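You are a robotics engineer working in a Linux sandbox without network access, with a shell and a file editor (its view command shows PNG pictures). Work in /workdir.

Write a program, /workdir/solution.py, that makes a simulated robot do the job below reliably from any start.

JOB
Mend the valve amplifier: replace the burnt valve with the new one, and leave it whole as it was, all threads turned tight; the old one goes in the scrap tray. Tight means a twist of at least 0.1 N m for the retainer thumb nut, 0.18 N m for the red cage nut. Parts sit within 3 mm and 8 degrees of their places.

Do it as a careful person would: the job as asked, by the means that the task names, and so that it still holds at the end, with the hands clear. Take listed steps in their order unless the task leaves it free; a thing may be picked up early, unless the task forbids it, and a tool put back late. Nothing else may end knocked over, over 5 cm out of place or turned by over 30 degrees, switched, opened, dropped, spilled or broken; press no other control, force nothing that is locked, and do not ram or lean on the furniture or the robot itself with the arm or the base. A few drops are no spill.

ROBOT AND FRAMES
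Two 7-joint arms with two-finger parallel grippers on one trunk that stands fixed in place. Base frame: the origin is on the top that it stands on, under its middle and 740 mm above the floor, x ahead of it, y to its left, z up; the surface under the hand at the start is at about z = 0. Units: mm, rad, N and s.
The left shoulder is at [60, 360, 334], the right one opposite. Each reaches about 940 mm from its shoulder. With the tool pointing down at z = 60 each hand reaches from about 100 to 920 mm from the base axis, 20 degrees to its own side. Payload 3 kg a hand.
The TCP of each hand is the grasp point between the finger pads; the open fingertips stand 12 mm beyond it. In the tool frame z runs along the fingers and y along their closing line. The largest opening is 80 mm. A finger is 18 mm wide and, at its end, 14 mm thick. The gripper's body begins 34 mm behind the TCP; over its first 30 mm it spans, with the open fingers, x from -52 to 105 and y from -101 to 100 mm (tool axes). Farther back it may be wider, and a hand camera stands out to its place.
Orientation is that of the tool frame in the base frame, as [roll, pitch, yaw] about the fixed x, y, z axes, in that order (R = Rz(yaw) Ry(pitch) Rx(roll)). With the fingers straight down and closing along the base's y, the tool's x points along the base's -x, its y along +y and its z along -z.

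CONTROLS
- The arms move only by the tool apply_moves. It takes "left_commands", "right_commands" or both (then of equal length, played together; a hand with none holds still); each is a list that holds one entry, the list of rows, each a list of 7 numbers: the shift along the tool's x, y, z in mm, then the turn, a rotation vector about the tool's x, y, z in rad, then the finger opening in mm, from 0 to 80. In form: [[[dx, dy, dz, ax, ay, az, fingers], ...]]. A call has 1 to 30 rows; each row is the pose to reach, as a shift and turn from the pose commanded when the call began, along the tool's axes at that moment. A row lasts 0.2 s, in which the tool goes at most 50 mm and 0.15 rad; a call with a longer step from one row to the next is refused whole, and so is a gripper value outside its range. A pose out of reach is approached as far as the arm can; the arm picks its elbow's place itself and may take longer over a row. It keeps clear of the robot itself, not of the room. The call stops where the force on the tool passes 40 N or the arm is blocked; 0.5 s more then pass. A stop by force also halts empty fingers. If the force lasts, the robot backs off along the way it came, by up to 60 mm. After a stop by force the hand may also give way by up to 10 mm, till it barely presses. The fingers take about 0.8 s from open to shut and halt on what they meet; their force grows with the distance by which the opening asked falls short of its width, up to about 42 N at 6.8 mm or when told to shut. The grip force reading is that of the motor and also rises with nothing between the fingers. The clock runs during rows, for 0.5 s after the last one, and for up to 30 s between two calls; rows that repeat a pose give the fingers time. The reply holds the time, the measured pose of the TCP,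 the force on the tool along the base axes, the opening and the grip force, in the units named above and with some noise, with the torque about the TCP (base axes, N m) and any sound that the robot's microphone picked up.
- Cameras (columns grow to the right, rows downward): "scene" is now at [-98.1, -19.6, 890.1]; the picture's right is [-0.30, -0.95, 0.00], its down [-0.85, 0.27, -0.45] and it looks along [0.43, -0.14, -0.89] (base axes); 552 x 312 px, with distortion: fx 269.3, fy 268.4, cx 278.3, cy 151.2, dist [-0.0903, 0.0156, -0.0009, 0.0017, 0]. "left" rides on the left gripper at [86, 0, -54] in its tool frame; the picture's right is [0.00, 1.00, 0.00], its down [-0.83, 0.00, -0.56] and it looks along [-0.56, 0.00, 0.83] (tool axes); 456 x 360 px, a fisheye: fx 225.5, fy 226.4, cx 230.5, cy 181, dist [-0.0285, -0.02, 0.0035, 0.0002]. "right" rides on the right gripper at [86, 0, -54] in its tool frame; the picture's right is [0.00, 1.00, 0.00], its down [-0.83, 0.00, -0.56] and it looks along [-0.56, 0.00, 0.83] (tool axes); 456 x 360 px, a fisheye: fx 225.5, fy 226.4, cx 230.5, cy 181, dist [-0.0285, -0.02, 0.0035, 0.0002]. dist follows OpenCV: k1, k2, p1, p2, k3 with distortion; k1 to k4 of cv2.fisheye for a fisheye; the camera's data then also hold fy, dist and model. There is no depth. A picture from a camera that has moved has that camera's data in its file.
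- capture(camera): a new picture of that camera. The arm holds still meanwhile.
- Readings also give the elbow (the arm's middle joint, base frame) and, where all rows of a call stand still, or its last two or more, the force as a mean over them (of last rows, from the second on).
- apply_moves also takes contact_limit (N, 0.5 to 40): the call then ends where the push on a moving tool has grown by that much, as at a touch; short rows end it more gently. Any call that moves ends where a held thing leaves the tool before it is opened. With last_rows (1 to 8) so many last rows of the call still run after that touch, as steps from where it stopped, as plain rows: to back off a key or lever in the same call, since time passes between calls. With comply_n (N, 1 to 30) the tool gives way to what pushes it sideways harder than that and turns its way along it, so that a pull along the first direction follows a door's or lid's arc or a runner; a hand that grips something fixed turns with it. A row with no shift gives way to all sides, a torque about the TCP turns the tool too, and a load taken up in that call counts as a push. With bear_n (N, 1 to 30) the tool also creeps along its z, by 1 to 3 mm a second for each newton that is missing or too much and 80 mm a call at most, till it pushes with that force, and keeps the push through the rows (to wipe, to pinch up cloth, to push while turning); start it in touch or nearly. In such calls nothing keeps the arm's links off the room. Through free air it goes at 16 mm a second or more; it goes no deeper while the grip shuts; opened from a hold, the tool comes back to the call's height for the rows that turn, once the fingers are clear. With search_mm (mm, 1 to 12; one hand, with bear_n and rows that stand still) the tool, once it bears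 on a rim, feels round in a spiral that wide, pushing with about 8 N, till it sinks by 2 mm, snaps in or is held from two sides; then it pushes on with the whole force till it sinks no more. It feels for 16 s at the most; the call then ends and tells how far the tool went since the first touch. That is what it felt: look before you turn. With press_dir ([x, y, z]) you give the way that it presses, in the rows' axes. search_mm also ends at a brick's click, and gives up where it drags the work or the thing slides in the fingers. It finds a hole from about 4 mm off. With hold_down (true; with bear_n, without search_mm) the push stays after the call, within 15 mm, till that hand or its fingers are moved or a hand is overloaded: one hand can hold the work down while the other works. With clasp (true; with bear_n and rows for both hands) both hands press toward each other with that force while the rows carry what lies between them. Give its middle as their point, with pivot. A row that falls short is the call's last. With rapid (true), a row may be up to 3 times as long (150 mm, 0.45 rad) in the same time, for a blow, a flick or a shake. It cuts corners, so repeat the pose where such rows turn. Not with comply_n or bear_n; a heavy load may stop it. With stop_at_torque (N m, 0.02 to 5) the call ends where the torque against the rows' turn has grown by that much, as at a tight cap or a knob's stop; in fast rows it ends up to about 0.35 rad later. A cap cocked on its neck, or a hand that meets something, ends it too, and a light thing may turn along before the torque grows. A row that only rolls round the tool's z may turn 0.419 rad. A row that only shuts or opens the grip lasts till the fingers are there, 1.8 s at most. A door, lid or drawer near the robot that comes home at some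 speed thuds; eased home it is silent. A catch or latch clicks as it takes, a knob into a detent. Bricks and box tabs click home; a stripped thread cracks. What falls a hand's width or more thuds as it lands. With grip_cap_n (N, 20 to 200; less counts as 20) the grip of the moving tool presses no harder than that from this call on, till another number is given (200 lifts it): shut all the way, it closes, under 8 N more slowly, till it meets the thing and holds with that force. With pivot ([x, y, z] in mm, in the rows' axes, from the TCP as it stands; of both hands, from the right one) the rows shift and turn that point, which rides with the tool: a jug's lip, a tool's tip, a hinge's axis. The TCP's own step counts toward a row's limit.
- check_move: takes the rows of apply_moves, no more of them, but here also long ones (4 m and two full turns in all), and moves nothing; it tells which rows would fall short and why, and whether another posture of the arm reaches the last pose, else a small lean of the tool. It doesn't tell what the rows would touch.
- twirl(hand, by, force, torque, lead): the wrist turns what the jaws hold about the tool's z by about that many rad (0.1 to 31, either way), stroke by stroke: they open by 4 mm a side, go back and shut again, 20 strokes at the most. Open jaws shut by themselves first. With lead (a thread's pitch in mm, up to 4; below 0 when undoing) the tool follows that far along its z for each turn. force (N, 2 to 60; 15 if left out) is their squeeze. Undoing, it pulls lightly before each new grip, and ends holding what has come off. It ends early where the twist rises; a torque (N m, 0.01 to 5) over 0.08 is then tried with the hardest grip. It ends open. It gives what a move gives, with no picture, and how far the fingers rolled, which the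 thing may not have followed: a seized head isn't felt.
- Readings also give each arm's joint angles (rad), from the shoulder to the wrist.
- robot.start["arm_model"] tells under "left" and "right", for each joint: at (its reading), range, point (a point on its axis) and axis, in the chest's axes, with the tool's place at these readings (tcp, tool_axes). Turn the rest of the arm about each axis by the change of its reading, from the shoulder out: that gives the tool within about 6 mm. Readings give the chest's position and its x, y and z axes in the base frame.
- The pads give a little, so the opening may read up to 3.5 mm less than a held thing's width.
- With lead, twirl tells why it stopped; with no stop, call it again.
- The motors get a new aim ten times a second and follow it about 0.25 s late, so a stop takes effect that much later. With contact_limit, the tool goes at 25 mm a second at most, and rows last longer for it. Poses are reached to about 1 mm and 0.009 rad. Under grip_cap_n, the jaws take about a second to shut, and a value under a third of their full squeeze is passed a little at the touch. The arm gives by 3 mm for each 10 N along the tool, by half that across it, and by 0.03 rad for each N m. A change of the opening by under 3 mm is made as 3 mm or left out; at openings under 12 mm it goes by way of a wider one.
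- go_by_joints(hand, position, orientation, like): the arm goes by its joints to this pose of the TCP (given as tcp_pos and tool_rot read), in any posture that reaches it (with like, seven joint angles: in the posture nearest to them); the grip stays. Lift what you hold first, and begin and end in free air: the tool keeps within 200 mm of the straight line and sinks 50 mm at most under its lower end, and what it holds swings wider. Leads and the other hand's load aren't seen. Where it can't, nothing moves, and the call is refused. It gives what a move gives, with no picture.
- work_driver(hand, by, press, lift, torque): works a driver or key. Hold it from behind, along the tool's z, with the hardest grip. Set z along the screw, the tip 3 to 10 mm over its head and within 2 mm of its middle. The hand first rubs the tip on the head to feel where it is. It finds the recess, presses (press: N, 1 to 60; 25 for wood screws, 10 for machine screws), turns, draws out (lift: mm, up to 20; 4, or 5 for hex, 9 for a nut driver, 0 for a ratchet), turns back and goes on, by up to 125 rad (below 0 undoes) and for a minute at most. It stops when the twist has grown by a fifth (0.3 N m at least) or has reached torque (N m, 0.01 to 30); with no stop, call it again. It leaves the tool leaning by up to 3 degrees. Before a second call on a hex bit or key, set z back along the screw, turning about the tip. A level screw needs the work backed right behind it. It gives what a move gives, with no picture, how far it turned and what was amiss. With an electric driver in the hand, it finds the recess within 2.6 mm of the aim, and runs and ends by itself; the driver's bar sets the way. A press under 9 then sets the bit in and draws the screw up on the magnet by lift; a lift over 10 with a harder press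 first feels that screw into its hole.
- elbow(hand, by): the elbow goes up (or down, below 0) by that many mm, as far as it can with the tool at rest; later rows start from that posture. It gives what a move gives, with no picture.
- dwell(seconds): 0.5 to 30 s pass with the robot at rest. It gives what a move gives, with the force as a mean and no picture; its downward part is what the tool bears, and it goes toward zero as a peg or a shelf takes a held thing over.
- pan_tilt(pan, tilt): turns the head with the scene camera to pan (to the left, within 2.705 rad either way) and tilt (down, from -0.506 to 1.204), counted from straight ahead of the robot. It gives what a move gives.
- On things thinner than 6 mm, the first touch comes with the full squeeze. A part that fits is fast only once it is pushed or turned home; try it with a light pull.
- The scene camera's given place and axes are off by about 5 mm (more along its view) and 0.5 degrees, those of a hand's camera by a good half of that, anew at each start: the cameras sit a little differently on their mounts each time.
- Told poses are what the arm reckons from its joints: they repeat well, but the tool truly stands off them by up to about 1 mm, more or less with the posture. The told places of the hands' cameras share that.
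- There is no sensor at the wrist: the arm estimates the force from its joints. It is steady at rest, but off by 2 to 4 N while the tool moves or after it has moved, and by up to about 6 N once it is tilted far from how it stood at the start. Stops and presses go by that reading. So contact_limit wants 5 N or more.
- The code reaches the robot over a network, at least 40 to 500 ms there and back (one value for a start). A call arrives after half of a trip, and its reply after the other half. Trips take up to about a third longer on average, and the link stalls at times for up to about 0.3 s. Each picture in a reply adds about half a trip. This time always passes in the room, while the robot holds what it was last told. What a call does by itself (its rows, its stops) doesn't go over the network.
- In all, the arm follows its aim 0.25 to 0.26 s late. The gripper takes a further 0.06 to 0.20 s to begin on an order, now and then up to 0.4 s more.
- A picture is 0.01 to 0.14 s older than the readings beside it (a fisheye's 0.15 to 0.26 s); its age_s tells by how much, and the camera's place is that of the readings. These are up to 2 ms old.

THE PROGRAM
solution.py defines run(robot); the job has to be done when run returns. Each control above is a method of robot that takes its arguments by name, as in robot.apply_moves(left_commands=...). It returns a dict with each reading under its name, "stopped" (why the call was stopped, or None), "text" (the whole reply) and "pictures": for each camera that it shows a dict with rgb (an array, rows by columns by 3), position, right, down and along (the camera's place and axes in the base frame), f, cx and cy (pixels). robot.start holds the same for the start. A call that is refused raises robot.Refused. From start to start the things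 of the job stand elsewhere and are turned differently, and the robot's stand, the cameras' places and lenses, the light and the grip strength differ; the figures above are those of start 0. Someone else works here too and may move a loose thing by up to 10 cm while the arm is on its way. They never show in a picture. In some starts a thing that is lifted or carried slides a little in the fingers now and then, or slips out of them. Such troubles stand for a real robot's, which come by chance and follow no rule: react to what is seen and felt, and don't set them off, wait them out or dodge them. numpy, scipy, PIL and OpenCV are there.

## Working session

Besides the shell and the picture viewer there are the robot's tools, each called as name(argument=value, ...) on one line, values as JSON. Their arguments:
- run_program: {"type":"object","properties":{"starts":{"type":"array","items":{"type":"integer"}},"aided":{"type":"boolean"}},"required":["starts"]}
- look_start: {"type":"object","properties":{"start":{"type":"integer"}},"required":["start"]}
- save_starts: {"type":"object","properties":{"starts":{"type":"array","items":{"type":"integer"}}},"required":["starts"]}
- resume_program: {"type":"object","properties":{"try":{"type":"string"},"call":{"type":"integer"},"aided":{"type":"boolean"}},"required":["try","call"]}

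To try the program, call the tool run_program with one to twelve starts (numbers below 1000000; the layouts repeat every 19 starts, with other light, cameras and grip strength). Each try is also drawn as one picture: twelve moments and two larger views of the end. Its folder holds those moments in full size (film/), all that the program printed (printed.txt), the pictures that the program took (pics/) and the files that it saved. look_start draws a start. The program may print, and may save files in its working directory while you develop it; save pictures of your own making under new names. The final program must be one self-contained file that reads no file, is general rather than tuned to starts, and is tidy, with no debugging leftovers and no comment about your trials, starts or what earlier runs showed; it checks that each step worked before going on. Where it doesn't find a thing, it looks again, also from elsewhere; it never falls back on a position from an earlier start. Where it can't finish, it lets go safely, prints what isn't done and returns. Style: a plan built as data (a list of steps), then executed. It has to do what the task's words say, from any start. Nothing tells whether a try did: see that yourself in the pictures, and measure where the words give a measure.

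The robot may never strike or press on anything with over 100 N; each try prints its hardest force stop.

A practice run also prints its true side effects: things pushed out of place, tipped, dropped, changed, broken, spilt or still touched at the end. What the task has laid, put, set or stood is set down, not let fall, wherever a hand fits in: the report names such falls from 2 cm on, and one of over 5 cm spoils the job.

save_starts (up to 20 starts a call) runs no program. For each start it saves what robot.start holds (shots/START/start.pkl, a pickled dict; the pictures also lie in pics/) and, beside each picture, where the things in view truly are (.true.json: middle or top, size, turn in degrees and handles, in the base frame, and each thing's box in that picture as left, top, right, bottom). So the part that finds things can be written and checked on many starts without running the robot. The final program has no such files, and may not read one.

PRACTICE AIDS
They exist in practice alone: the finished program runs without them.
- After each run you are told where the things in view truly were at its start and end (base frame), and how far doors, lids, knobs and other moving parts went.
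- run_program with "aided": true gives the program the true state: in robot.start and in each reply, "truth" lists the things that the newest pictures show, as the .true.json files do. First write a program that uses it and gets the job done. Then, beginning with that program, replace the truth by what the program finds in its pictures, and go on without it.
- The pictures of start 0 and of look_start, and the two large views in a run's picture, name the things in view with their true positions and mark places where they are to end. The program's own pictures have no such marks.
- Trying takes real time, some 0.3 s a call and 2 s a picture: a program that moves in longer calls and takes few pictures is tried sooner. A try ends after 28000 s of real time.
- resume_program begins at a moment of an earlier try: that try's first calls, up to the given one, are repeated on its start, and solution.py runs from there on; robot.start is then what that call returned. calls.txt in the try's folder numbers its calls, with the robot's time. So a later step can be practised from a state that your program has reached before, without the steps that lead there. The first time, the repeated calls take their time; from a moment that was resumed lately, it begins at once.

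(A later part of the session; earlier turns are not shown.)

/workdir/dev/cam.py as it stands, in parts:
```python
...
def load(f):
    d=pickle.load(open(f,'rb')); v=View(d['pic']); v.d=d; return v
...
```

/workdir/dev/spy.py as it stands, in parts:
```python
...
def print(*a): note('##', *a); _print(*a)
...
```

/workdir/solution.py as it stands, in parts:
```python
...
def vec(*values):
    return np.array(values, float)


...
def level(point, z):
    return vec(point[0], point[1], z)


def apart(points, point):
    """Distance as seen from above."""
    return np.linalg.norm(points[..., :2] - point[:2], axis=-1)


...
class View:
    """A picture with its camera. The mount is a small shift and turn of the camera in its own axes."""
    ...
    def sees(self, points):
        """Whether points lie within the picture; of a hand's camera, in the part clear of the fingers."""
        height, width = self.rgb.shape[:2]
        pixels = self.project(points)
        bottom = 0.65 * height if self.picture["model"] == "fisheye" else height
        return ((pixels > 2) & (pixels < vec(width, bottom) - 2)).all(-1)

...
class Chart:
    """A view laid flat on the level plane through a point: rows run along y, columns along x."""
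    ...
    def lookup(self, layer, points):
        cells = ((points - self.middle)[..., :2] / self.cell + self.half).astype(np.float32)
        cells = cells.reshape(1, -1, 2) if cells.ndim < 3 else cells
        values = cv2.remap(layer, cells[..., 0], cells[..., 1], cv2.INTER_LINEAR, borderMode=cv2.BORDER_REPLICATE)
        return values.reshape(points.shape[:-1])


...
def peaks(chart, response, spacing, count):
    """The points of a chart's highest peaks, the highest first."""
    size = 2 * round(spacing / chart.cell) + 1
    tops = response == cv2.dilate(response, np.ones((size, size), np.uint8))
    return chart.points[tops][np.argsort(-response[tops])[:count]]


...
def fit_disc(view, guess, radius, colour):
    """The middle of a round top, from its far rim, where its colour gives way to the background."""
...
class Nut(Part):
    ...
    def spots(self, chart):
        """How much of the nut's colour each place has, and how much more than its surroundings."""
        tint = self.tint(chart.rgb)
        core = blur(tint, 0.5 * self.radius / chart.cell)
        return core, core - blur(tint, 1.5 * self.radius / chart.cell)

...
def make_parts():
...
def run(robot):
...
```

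View /tmp/o.png

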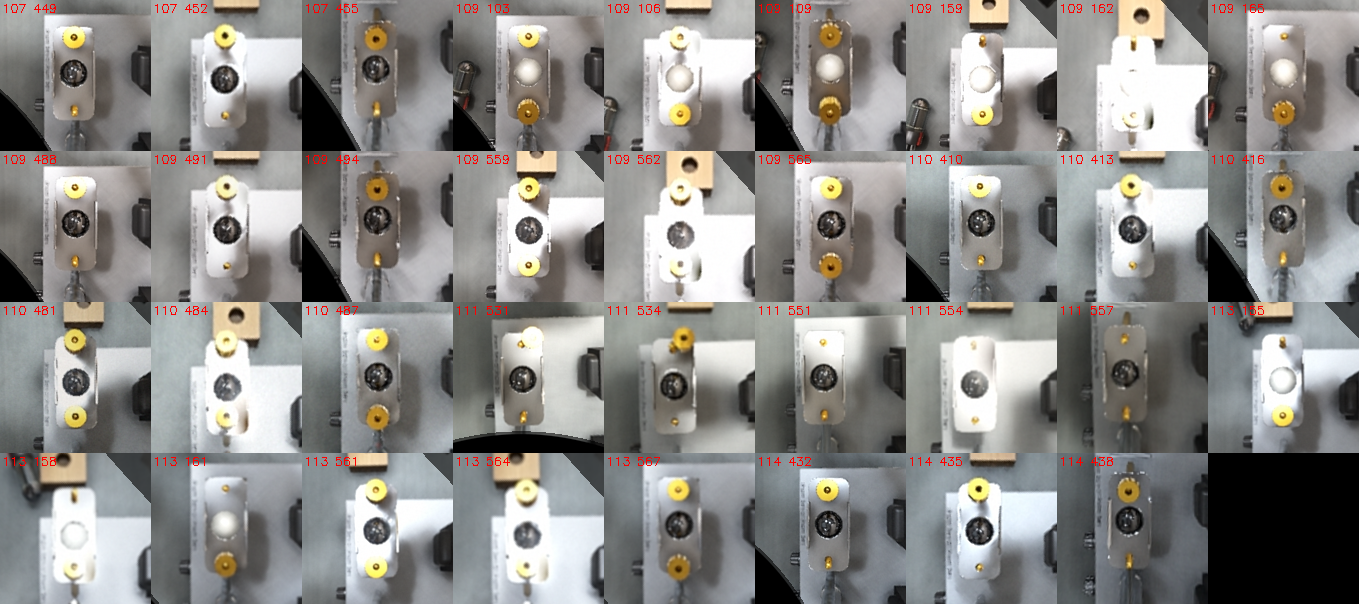

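```bash
cd /workdir && cat > dev/t59.py <<'E'
import sys,pickle,glob; sys.path.insert(0,'/workdir')
from solution import *
from multiprocessing import Pool
nut=make_parts()['outer thumb nut']
def one(run):
    out=[]
    for f in sorted(glob.glob(run+'/c*.pkl')):
        d=pickle.load(open(f,'rb')); w=d['where']
        if not any(k in w for k in ('square_up','centre_on')) or not d['truth']: continue
        v=View(d['pic'],d['mount']); T=[vec(*t['centre']) for t in d['truth'] if t['name']=='retainer thumb nut' and t['centre'][2]>100]
        if any(t['name']=='valve cage' and t['centre'][2]>100 for t in d['truth']): continue
        around=d['post']+vec(0,-65,T[0][2]+6.7 if T else 149)
        chart=Chart(v,around,80,0.6); core,spots=nut.spots(chart)
        for g in peaks(chart,spots,nut.radius,5):
            c=chart.lookup(core,g[None])[0]
            if c<-0.12: continue
            t=min(T,key=lambda t:apart(t,g)) if T else None; real=t is not None and apart(t,g)<9
            if real: g=level(g,t[2]+6.7)
            side=nut.height*level(g-v.eye,0)/(v.eye-g)[2]
            m,s=fit_disc(v,g+0.4*side,nut.radius,nut.colour)
            out.append((run[-3:],f[-8:-4],real,float(c),float(s),*(np.round(m-t,1)[:2] if real else (0,0)),float(apart(v.eye,g)),float(v.sees(g))))
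    return out
if __name__=='__main__':
    with Pool(2) as P: R=sum(P.map(one,sorted(glob.glob('/workdir/runs/039_*')+glob.glob('/workdir/runs/03[18]_*'))),[])
    for r in sorted(R,key=lambda r:r[3]):
        if (r[2] and (r[3]<0.16 or r[4]<0.6)) or (not r[2] and r[4]>0.4): print('%s %s real %d core %.2f sound %.2f d %.1f %.1f off %.0f seen %d'%r)
    print(len(R),sum(r[2] for r in R))
E
time python3 dev/t59.py
```

```text
115 0099 real 0 core -0.11 sound 0.42 d 0.0 0.0 off 50 seen 1
117 0116 real 0 core -0.10 sound 0.42 d 0.0 0.0 off 45 seen 1
110 0484 real 1 core -0.10 sound 0.48 d -6.5 4.4 off 63 seen 1
106 0532 real 1 core -0.10 sound 0.46 d -6.0 3.7 off 63 seen 1
110 0410 real 0 core -0.10 sound 0.67 d 0.0 0.0 off 54 seen 1
110 0099 real 0 core -0.10 sound 0.42 d 0.0 0.0 off 69 seen 1
110 0413 real 0 core -0.09 sound 0.52 d 0.0 0.0 off 96 seen 1
110 0099 real 0 core -0.09 sound 0.46 d 0.0 0.0 off 71 seen 1
110 0555 real 0 core -0.08 sound 0.42 d 0.0 0.0 off 71 seen 1
109 0491 real 1 core -0.08 sound 0.48 d -0.4 7.3 off 64 seen 1
113 0155 real 0 core -0.08 sound 0.44 d 0.0 0.0 off 86 seen 1
109 0103 real 0 core -0.07 sound 0.52 d 0.0 0.0 off 54 seen 1
108 0452 real 0 core -0.07 sound 0.65 d 0.0 0.0 off 57 seen 1
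t68 0545 real 1 core -0.07 sound 0.42 d 0.0 -0.2 off 63 seen 1
114 0104 real 1 core -0.07 sound 1.00 d 0.8 0.8 off 98 seen 1
109 0106 real 0 core -0.07 sound 0.46 d 0.0 0.0 off 97 seen 1
109 0491 real 0 core -0.07 sound 0.42 d 0.0 0.0 off 95 seen 1
117 0595 real 0 core -0.07 sound 0.42 d 0.0 0.0 off 74 seen 1
117 0101 real 0 core -0.07 sound 0.50 d 0.0 0.0 off 73 seen 1
117 0595 real 0 core -0.07 sound 0.42 d 0.0 0.0 off 72 seen 1
117 0101 real 0 core -0.07 sound 0.44 d 0.0 0.0 off 71 seen 1
109 0100 real 0 core -0.07 sound 0.44 d 0.0 0.0 off 72 seen 1
109 0632 real 0 core -0.07 sound 0.44 d 0.0 0.0 off 72 seen 1
114 0100 real 0 core -0.07 sound 0.42 d 0.0 0.0 off 70 seen 1
114 0574 real 0 core -0.07 sound 0.42 d 0.0 0.0 off 74 seen 1
114 0574 real 0 core -0.07 sound 0.42 d 0.0 0.0 off 71 seen 1
114 0435 real 0 core -0.07 sound 0.50 d 0.0 0.0 off 94 seen 1
110 0416 real 0 core -0.07 sound 0.50 d 0.0 0.0 off 117 seen 1
110 0152 real 0 core -0.06 sound 0.44 d 0.0 0.0 off 82 seen 1
t45 0445 real 1 core -0.06 sound 0.77 d 0.3 -0.5 off 64 seen 1
110 0484 real 0 core -0.06 sound 0.48 d 0.0 0.0 off 135 seen 1
117 0113 real 0 core -0.06 sound 0.42 d 0.0 0.0 off 90 seen 1
110 0484 real 0 core -0.06 sound 0.54 d 0.0 0.0 off 155 seen 1
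117 0166 real 0 core -0.06 sound 0.42 d 0.0 0.0 off 79 seen 1
114 0435 real 0 core -0.06 sound 0.48 d 0.0 0.0 off 93 seen 1
116 0103 real 0 core -0.06 sound 0.46 d 0.0 0.0 off 50 seen 1
109 0491 real 0 core -0.06 sound 0.52 d 0.0 0.0 off 111 seen 1
107 0449 real 0 core -0.06 sound 0.42 d 0.0 0.0 off 58 seen 1
116 0100 real 0 core -0.06 sound 0.44 d 0.0 0.0 off 68 seen 1
117 0166 real 0 core -0.06 sound 0.48 d 0.0 0.0 off 81 seen 1
109 0106 real 0 core -0.06 sound 0.52 d 0.0 0.0 off 116 seen 1
110 0410 real 1 core -0.06 sound 0.19 d 0.2 -1.9 off 2 seen 1
110 0152 real 0 core -0.06 sound 0.48 d 0.0 0.0 off 96 seen 1
114 0165 real 0 core -0.05 sound 0.42 d 0.0 0.0 off 81 seen 1
106 0603 real 0 core -0.05 sound 0.58 d 0.0 0.0 off 84 seen 1
108 0152 real 0 core -0.05 sound 0.62 d 0.0 0.0 off 70 seen 1
109 0159 real 0 core -0.05 sound 0.48 d 0.0 0.0 off 81 seen 1
113 0101 real 0 core -0.05 sound 0.42 d 0.0 0.0 off 82 seen 1
116 0446 real 0 core -0.05 sound 0.44 d 0.0 0.0 off 51 seen 1
106 0101 real 0 core -0.05 sound 0.62 d 0.0 0.0 off 83 seen 1
113 0155 real 0 core -0.05 sound 0.48 d 0.0 0.0 off 89 seen 1
114 0578 real 1 core -0.05 sound 1.00 d 1.3 0.7 off 100 seen 1
108 0629 real 0 core -0.05 sound 0.52 d 0.0 0.0 off 60 seen 1
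110 0484 real 0 core -0.05 sound 0.69 d 0.0 0.0 off 156 seen 1
109 0562 real 0 core -0.05 sound 0.50 d 0.0 0.0 off 136 seen 1
113 0158 real 0 core -0.05 sound 0.56 d 0.0 0.0 off 142 seen 1
113 0564 real 1 core -0.05 sound 0.85 d -0.2 -1.1 off 130 seen 1
108 0098 real 0 core -0.05 sound 0.48 d 0.0 0.0 off 58 seen 1
117 0113 real 0 core -0.05 sound 0.60 d 0.0 0.0 off 104 seen 1
108 0152 real 0 core -0.05 sound 0.46 d 0.0 0.0 off 55 seen 1
110 0481 real 0 core -0.05 sound 0.56 d 0.0 0.0 off 98 seen 1
117 0528 real 0 core -0.05 sound 0.54 d 0.0 0.0 off 93 seen 1
113 0561 real 0 core -0.05 sound 0.46 d 0.0 0.0 off 88 seen 1
116 0100 real 0 core -0.05 sound 0.52 d 0.0 0.0 off 71 seen 1
109 0162 real 0 core -0.05 sound 0.60 d 0.0 0.0 off 156 seen 1
108 0562 real 0 core -0.05 sound 0.60 d 0.0 0.0 off 71 seen 1
113 0564 real 0 core -0.05 sound 0.48 d 0.0 0.0 off 139 seen 1
t40 0104 real 0 core -0.05 sound 0.42 d 0.0 0.0 off 50 seen 1
t40 0424 real 0 core -0.04 sound 0.48 d 0.0 0.0 off 92 seen 1
111 0551 real 0 core -0.04 sound 0.48 d 0.0 0.0 off 49 seen 1
116 0581 real 0 core -0.04 sound 0.46 d 0.0 0.0 off 71 seen 1
109 0159 real 0 core -0.04 sound 0.48 d 0.0 0.0 off 98 seen 1
114 0112 real 0 core -0.04 sound 0.60 d 0.0 0.0 off 100 seen 1
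109 0559 real 0 core -0.04 sound 0.48 d 0.0 0.0 off 98 seen 1
109 0562 real 0 core -0.04 sound 0.60 d 0.0 0.0 off 155 seen 1
113 0158 real 0 core -0.04 sound 0.71 d 0.0 0.0 off 163 seen 1
114 0165 real 0 core -0.04 sound 0.50 d 0.0 0.0 off 98 seen 1
117 0528 real 0 core -0.04 sound 0.56 d 0.0 0.0 off 93 seen 1
t68 0161 real 1 core -0.04 sound 0.50 d 0.1 0.4 off 64 seen 1
t40 0424 real 0 core -0.04 sound 0.52 d 0.0 0.0 off 93 seen 1
108 0098 real 0 core -0.04 sound 0.60 d 0.0 0.0 off 67 seen 1
113 0564 real 0 core -0.04 sound 0.75 d 0.0 0.0 off 161 seen 1
t40 0561 real 0 core -0.04 sound 0.50 d 0.0 0.0 off 70 seen 1
t40 0101 real 0 core -0.04 sound 0.42 d 0.0 0.0 off 69 seen 1
108 0562 real 0 core -0.04 sound 0.52 d 0.0 0.0 off 56 seen 1
107 0452 real 0 core -0.04 sound 0.46 d 0.0 0.0 off 90 seen 1
111 0554 real 0 core -0.04 sound 0.46 d 0.0 0.0 off 94 seen 1
114 0507 real 0 core -0.04 sound 0.48 d 0.0 0.0 off 96 seen 1
108 0629 real 0 core -0.04 sound 0.50 d 0.0 0.0 off 55 seen 1
114 0165 real 0 core -0.04 sound 0.52 d 0.0 0.0 off 99 seen 1
108 0629 real 0 core -0.04 sound 0.67 d 0.0 0.0 off 68 seen 1
106 0532 real 1 core -0.04 sound 1.00 d 1.4 -1.0 off 127 seen 1
107 0452 real 0 core -0.04 sound 0.52 d 0.0 0.0 off 91 seen 1
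106 0155 real 0 core -0.04 sound 0.42 d 0.0 0.0 off 101 seen 1
106 0155 real 0 core -0.04 sound 0.65 d 0.0 0.0 off 94 seen 1
114 0507 real 0 core -0.04 sound 0.50 d 0.0 0.0 off 97 seen 1
107 0587 real 0 core -0.03 sound 0.44 d 0.0 0.0 off 69 seen 1
109 0162 real 0 core -0.03 sound 0.60 d 0.0 0.0 off 158 seen 1
107 0101 real 0 core -0.03 sound 0.46 d 0.0 0.0 off 69 seen 1
106 0529 real 0 core -0.03 sound 0.50 d 0.0 0.0 off 100 seen 1
106 0529 real 0 core -0.03 sound 0.58 d 0.0 0.0 off 92 seen 1
108 0098 real 0 core -0.03 sound 0.56 d 0.0 0.0 off 54 seen 1
111 0554 real 0 core -0.03 sound 0.52 d 0.0 0.0 off 96 seen 1
109 0562 real 0 core -0.03 sound 0.62 d 0.0 0.0 off 156 seen 1
106 0532 real 0 core -0.03 sound 0.65 d 0.0 0.0 off 157 seen 1
116 0158 real 0 core -0.03 sound 0.50 d 0.0 0.0 off 81 seen 1
109 0159 real 0 core -0.03 sound 0.54 d 0.0 0.0 off 99 seen 1
106 0158 real 0 core -0.03 sound 0.67 d 0.0 0.0 off 147 seen 1
106 0532 real 0 core -0.03 sound 0.65 d 0.0 0.0 off 144 seen 1
109 0559 real 0 core -0.03 sound 0.54 d 0.0 0.0 off 98 seen 1
108 0452 real 0 core -0.03 sound 0.58 d 0.0 0.0 off 56 seen 1
111 0551 real 0 core -0.03 sound 0.44 d 0.0 0.0 off 63 seen 1
106 0158 real 0 core -0.03 sound 0.67 d 0.0 0.0 off 160 seen 1
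109 0488 real 1 core -0.03 sound 0.31 d -0.4 1.1 off 1 seen 1
111 0098 real 0 core -0.03 sound 0.46 d 0.0 0.0 off 70 seen 1
113 0155 real 0 core -0.03 sound 0.54 d 0.0 0.0 off 112 seen 1
108 0101 real 0 core -0.03 sound 0.58 d 0.0 0.0 off 57 seen 1
118 0609 real 0 core -0.03 sound 0.48 d 0.0 0.0 off 69 seen 1
t40 0424 real 0 core -0.03 sound 0.58 d 0.0 0.0 off 113 seen 1
118 0099 real 0 core -0.03 sound 0.44 d 0.0 0.0 off 69 seen 1
109 0559 real 1 core -0.02 sound 0.54 d -0.4 0.5 off 3 seen 1
111 0534 real 0 core -0.02 sound 0.44 d 0.0 0.0 off 93 seen 1
t40 0155 real 0 core -0.02 sound 0.44 d 0.0 0.0 off 81 seen 1
116 0514 real 0 core -0.02 sound 0.58 d 0.0 0.0 off 95 seen 1
107 0154 real 0 core -0.02 sound 0.50 d 0.0 0.0 off 95 seen 1
111 0534 real 0 core -0.02 sound 0.56 d 0.0 0.0 off 95 seen 1
107 0154 real 0 core -0.02 sound 0.44 d 0.0 0.0 off 79 seen 1
113 0564 real 0 core -0.02 sound 0.75 d 0.0 0.0 off 161 seen 1
t68 0545 real 0 core -0.01 sound 1.00 d 0.0 0.0 off 118 seen 1
106 0532 real 0 core -0.01 sound 0.83 d 0.0 0.0 off 164 seen 1
113 0158 real 0 core -0.01 sound 0.79 d 0.0 0.0 off 163 seen 1
112 0108 real 0 core -0.01 sound 0.46 d 0.0 0.0 off 135 seen 0
111 0151 real 0 core -0.01 sound 0.42 d 0.0 0.0 off 79 seen 1
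118 0151 real 0 core -0.01 sound 0.50 d 0.0 0.0 off 95 seen 1
118 0542 real 0 core -0.01 sound 0.52 d 0.0 0.0 off 95 seen 0
112 0516 real 0 core -0.01 sound 0.65 d 0.0 0.0 off 61 seen 1
111 0151 real 0 core -0.01 sound 0.44 d 0.0 0.0 off 80 seen 1
t68 0614 real 0 core -0.01 sound 0.56 d 0.0 0.0 off 84 seen 1
t40 0494 real 0 core -0.01 sound 0.58 d 0.0 0.0 off 96 seen 1
107 0154 real 0 core -0.01 sound 0.54 d 0.0 0.0 off 96 seen 1
107 0521 real 0 core -0.00 sound 0.54 d 0.0 0.0 off 94 seen 1
t68 0100 real 0 core -0.00 sound 0.56 d 0.0 0.0 off 83 seen 1
117 0105 real 0 core -0.00 sound 0.56 d 0.0 0.0 off 218 seen 0
117 0105 real 0 core -0.00 sound 0.67 d 0.0 0.0 off 211 seen 0
118 0542 real 0 core -0.00 sound 0.52 d 0.0 0.0 off 95 seen 0
112 0170 real 0 core -0.00 sound 0.46 d 0.0 0.0 off 77 seen 1
117 0599 real 0 core -0.00 sound 0.71 d 0.0 0.0 off 211 seen 0
118 0151 real 0 core -0.00 sound 0.54 d 0.0 0.0 off 96 seen 1
117 0599 real 0 core 0.00 sound 0.54 d 0.0 0.0 off 218 seen 0
112 0516 real 0 core 0.00 sound 0.44 d 0.0 0.0 off 45 seen 1
114 0104 real 0 core 0.01 sound 0.62 d 0.0 0.0 off 209 seen 0
114 0578 real 0 core 0.01 sound 0.50 d 0.0 0.0 off 215 seen 0
112 0581 real 0 core 0.01 sound 0.48 d 0.0 0.0 off 92 seen 1
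t68 0158 real 0 core 0.01 sound 0.52 d 0.0 0.0 off 92 seen 1
112 0112 real 0 core 0.01 sound 0.56 d 0.0 0.0 off 102 seen 1
t68 0542 real 0 core 0.01 sound 0.46 d 0.0 0.0 off 93 seen 1
t68 0545 real 0 core 0.01 sound 0.65 d 0.0 0.0 off 144 seen 1
114 0578 real 0 core 0.01 sound 0.50 d 0.0 0.0 off 221 seen 0
112 0581 real 0 core 0.02 sound 0.54 d 0.0 0.0 off 92 seen 1
112 0651 real 0 core 0.02 sound 0.44 d 0.0 0.0 off 72 seen 1
t68 0545 real 0 core 0.02 sound 0.58 d 0.0 0.0 off 156 seen 1
t45 0445 real 0 core 0.02 sound 0.44 d 0.0 0.0 off 102 seen 1
112 0100 real 0 core 0.02 sound 0.44 d 0.0 0.0 off 71 seen 1
112 0651 real 0 core 0.02 sound 0.42 d 0.0 0.0 off 71 seen 1
t39 0622 real 0 core 0.02 sound 0.58 d 0.0 0.0 off 67 seen 1
t68 0161 real 0 core 0.02 sound 0.65 d 0.0 0.0 off 144 seen 1
t68 0161 real 0 core 0.02 sound 0.56 d 0.0 0.0 off 158 seen 1
112 0100 real 0 core 0.02 sound 0.44 d 0.0 0.0 off 70 seen 1
t39 0099 real 0 core 0.02 sound 0.54 d 0.0 0.0 off 68 seen 1
t68 0545 real 0 core 0.03 sound 0.79 d 0.0 0.0 off 165 seen 0
t45 0102 real 0 core 0.03 sound 0.42 d 0.0 0.0 off 75 seen 1
t39 0099 real 0 core 0.03 sound 0.54 d 0.0 0.0 off 78 seen 1
t39 0151 real 0 core 0.03 sound 0.48 d 0.0 0.0 off 75 seen 1
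t45 0445 real 0 core 0.03 sound 0.60 d 0.0 0.0 off 122 seen 1
t39 0554 real 0 core 0.03 sound 0.44 d 0.0 0.0 off 75 seen 1
t70 0151 real 0 core 0.03 sound 0.60 d 0.0 0.0 off 69 seen 1
110 0413 real 1 core 0.03 sound 0.90 d 0.9 -0.2 off 67 seen 1
t70 0543 real 0 core 0.04 sound 0.62 d 0.0 0.0 off 67 seen 1
t39 0151 real 0 core 0.04 sound 0.67 d 0.0 0.0 off 92 seen 1
113 0561 real 1 core 0.04 sound 0.92 d 0.5 0.3 off 61 seen 1
t39 0554 real 0 core 0.04 sound 0.65 d 0.0 0.0 off 87 seen 1
t45 0558 real 0 core 0.04 sound 0.46 d 0.0 0.0 off 88 seen 1
t45 0442 real 0 core 0.04 sound 0.42 d 0.0 0.0 off 76 seen 1
t70 0543 real 0 core 0.04 sound 0.42 d 0.0 0.0 off 54 seen 1
t70 0151 real 0 core 0.04 sound 0.50 d 0.0 0.0 off 56 seen 1
115 0531 real 1 core 0.04 sound 0.83 d 1.4 -0.8 off 58 seen 1
t39 0151 real 0 core 0.04 sound 0.48 d 0.0 0.0 off 84 seen 1
t45 0152 real 0 core 0.04 sound 0.42 d 0.0 0.0 off 90 seen 1
112 0116 real 0 core 0.05 sound 0.52 d 0.0 0.0 off 96 seen 1
t45 0152 real 0 core 0.05 sound 0.71 d 0.0 0.0 off 101 seen 0
t45 0099 real 0 core 0.05 sound 0.54 d 0.0 0.0 off 95 seen 1
109 0103 real 1 core 0.05 sound 0.83 d 0.1 1.3 off 3 seen 1
t45 0628 real 0 core 0.05 sound 0.56 d 0.0 0.0 off 95 seen 1
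t45 0448 real 0 core 0.05 sound 0.44 d 0.0 0.0 off 120 seen 1
t70 0610 real 0 core 0.05 sound 0.42 d 0.0 0.0 off 59 seen 1
t70 0610 real 0 core 0.05 sound 0.62 d 0.0 0.0 off 67 seen 1
t40 0421 real 1 core 0.05 sound 0.73 d 1.1 -0.8 off 4 seen 1
113 0561 real 1 core 0.06 sound 0.94 d 1.3 1.5 off 2 seen 1
t45 0558 real 0 core 0.06 sound 0.46 d 0.0 0.0 off 99 seen 1
t70 0097 real 0 core 0.06 sound 0.42 d 0.0 0.0 off 58 seen 1
t45 0152 real 0 core 0.06 sound 0.52 d 0.0 0.0 off 101 seen 0
t70 0610 real 0 core 0.06 sound 0.44 d 0.0 0.0 off 54 seen 1
t70 0097 real 0 core 0.07 sound 0.50 d 0.0 0.0 off 55 seen 1
112 0655 real 0 core 0.07 sound 0.54 d 0.0 0.0 off 216 seen 0
112 0104 real 0 core 0.07 sound 0.56 d 0.0 0.0 off 215 seen 0
112 0104 real 0 core 0.07 sound 0.58 d 0.0 0.0 off 207 seen 0
t70 0100 real 0 core 0.08 sound 0.58 d 0.0 0.0 off 57 seen 1
112 0655 real 0 core 0.08 sound 0.65 d 0.0 0.0 off 208 seen 0
107 0452 real 1 core 0.08 sound 0.81 d 0.3 -0.5 off 62 seen 1
109 0159 real 1 core 0.08 sound 0.67 d 0.4 0.5 off 4 seen 1
t40 0424 real 1 core 0.09 sound 0.81 d 1.5 -0.6 off 64 seen 1
109 0559 real 1 core 0.09 sound 1.00 d 0.7 -0.0 off 62 seen 1
114 0435 real 1 core 0.09 sound 1.00 d 1.6 0.5 off 65 seen 1
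118 0542 real 1 core 0.10 sound 0.92 d -0.4 -0.7 off 57 seen 1
112 0112 real 1 core 0.10 sound 1.00 d 0.0 -0.7 off 110 seen 1
106 0155 real 1 core 0.12 sound 0.92 d 0.7 0.5 off 2 seen 1
t68 0158 real 1 core 0.12 sound 0.98 d -0.2 -0.4 off 2 seen 1
113 0155 real 1 core 0.12 sound 0.96 d 0.8 1.7 off 1 seen 1
109 0565 real 1 core 0.12 sound 1.00 d 0.7 0.7 off 4 seen 1
t45 0558 real 1 core 0.13 sound 1.00 d 0.0 0.2 off 59 seen 1
110 0481 real 1 core 0.13 sound 1.00 d 0.1 0.4 off 2 seen 1
t68 0542 real 1 core 0.13 sound 1.00 d -0.8 -0.4 off 4 seen 1
t45 0442 real 1 core 0.14 sound 0.92 d 0.7 -0.0 off 3 seen 1
114 0432 real 1 core 0.15 sound 0.92 d 1.9 0.2 off 6 seen 1
107 0449 real 1 core 0.15 sound 1.00 d 0.2 -0.4 off 3 seen 1
106 0529 real 1 core 0.15 sound 0.94 d 1.8 0.6 off 2 seen 1
114 0507 real 1 core 0.15 sound 0.98 d 1.2 1.1 off 0 seen 1
106 0529 real 1 core 0.16 sound 0.88 d 0.9 -0.3 off 62 seen 1
117 0528 real 1 core 0.16 sound 1.00 d -1.3 -0.2 off 55 seen 1
112 0581 real 1 core 0.16 sound 1.00 d -0.7 -0.9 off 8 seen 1
535 227
real	0m4.728s
user	0m7.449s
sys	0m0.442s
```

```bash
cd /workdir; ls; wc -l src/*.py; cat dev/mk.sh; cat dev/ed.py
```

```text
__pycache__
dev
pics
runs
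shots
solution.py
src
start0
  306 src/a_core.py
  193 src/b_vis.py
   62 src/c_room.py
  444 src/d_things.py
  298 src/e_bench.py
  621 src/f_job.py
 1924 total
#!/bin/bash
cd /workdir; cat src/[a-f]_*.py "$@" > solution.py; python3 -m py_compile solution.py && wc -l solution.py; python3 -m pyflakes solution.py 2>/dev/null | head
A,B,C,D,Eb,F=['/workdir/src/'+x for x in ('a_core.py','b_vis.py','c_room.py','d_things.py','e_bench.py','f_job.py')]
def sub(f,a,b,n=1):
    s=open(f).read(); assert s.count(a)>=1,(f,a); assert n==0 or s.count(a)==n,(f,a,s.count(a)); open(f,'w').write(s.replace(a,b))
def cut(f,a,b,new):
    s=open(f).read(); i=s.index(a); j=s.index(b,i+1); open(f,'w').write(s[:i]+new+s[j:])
```

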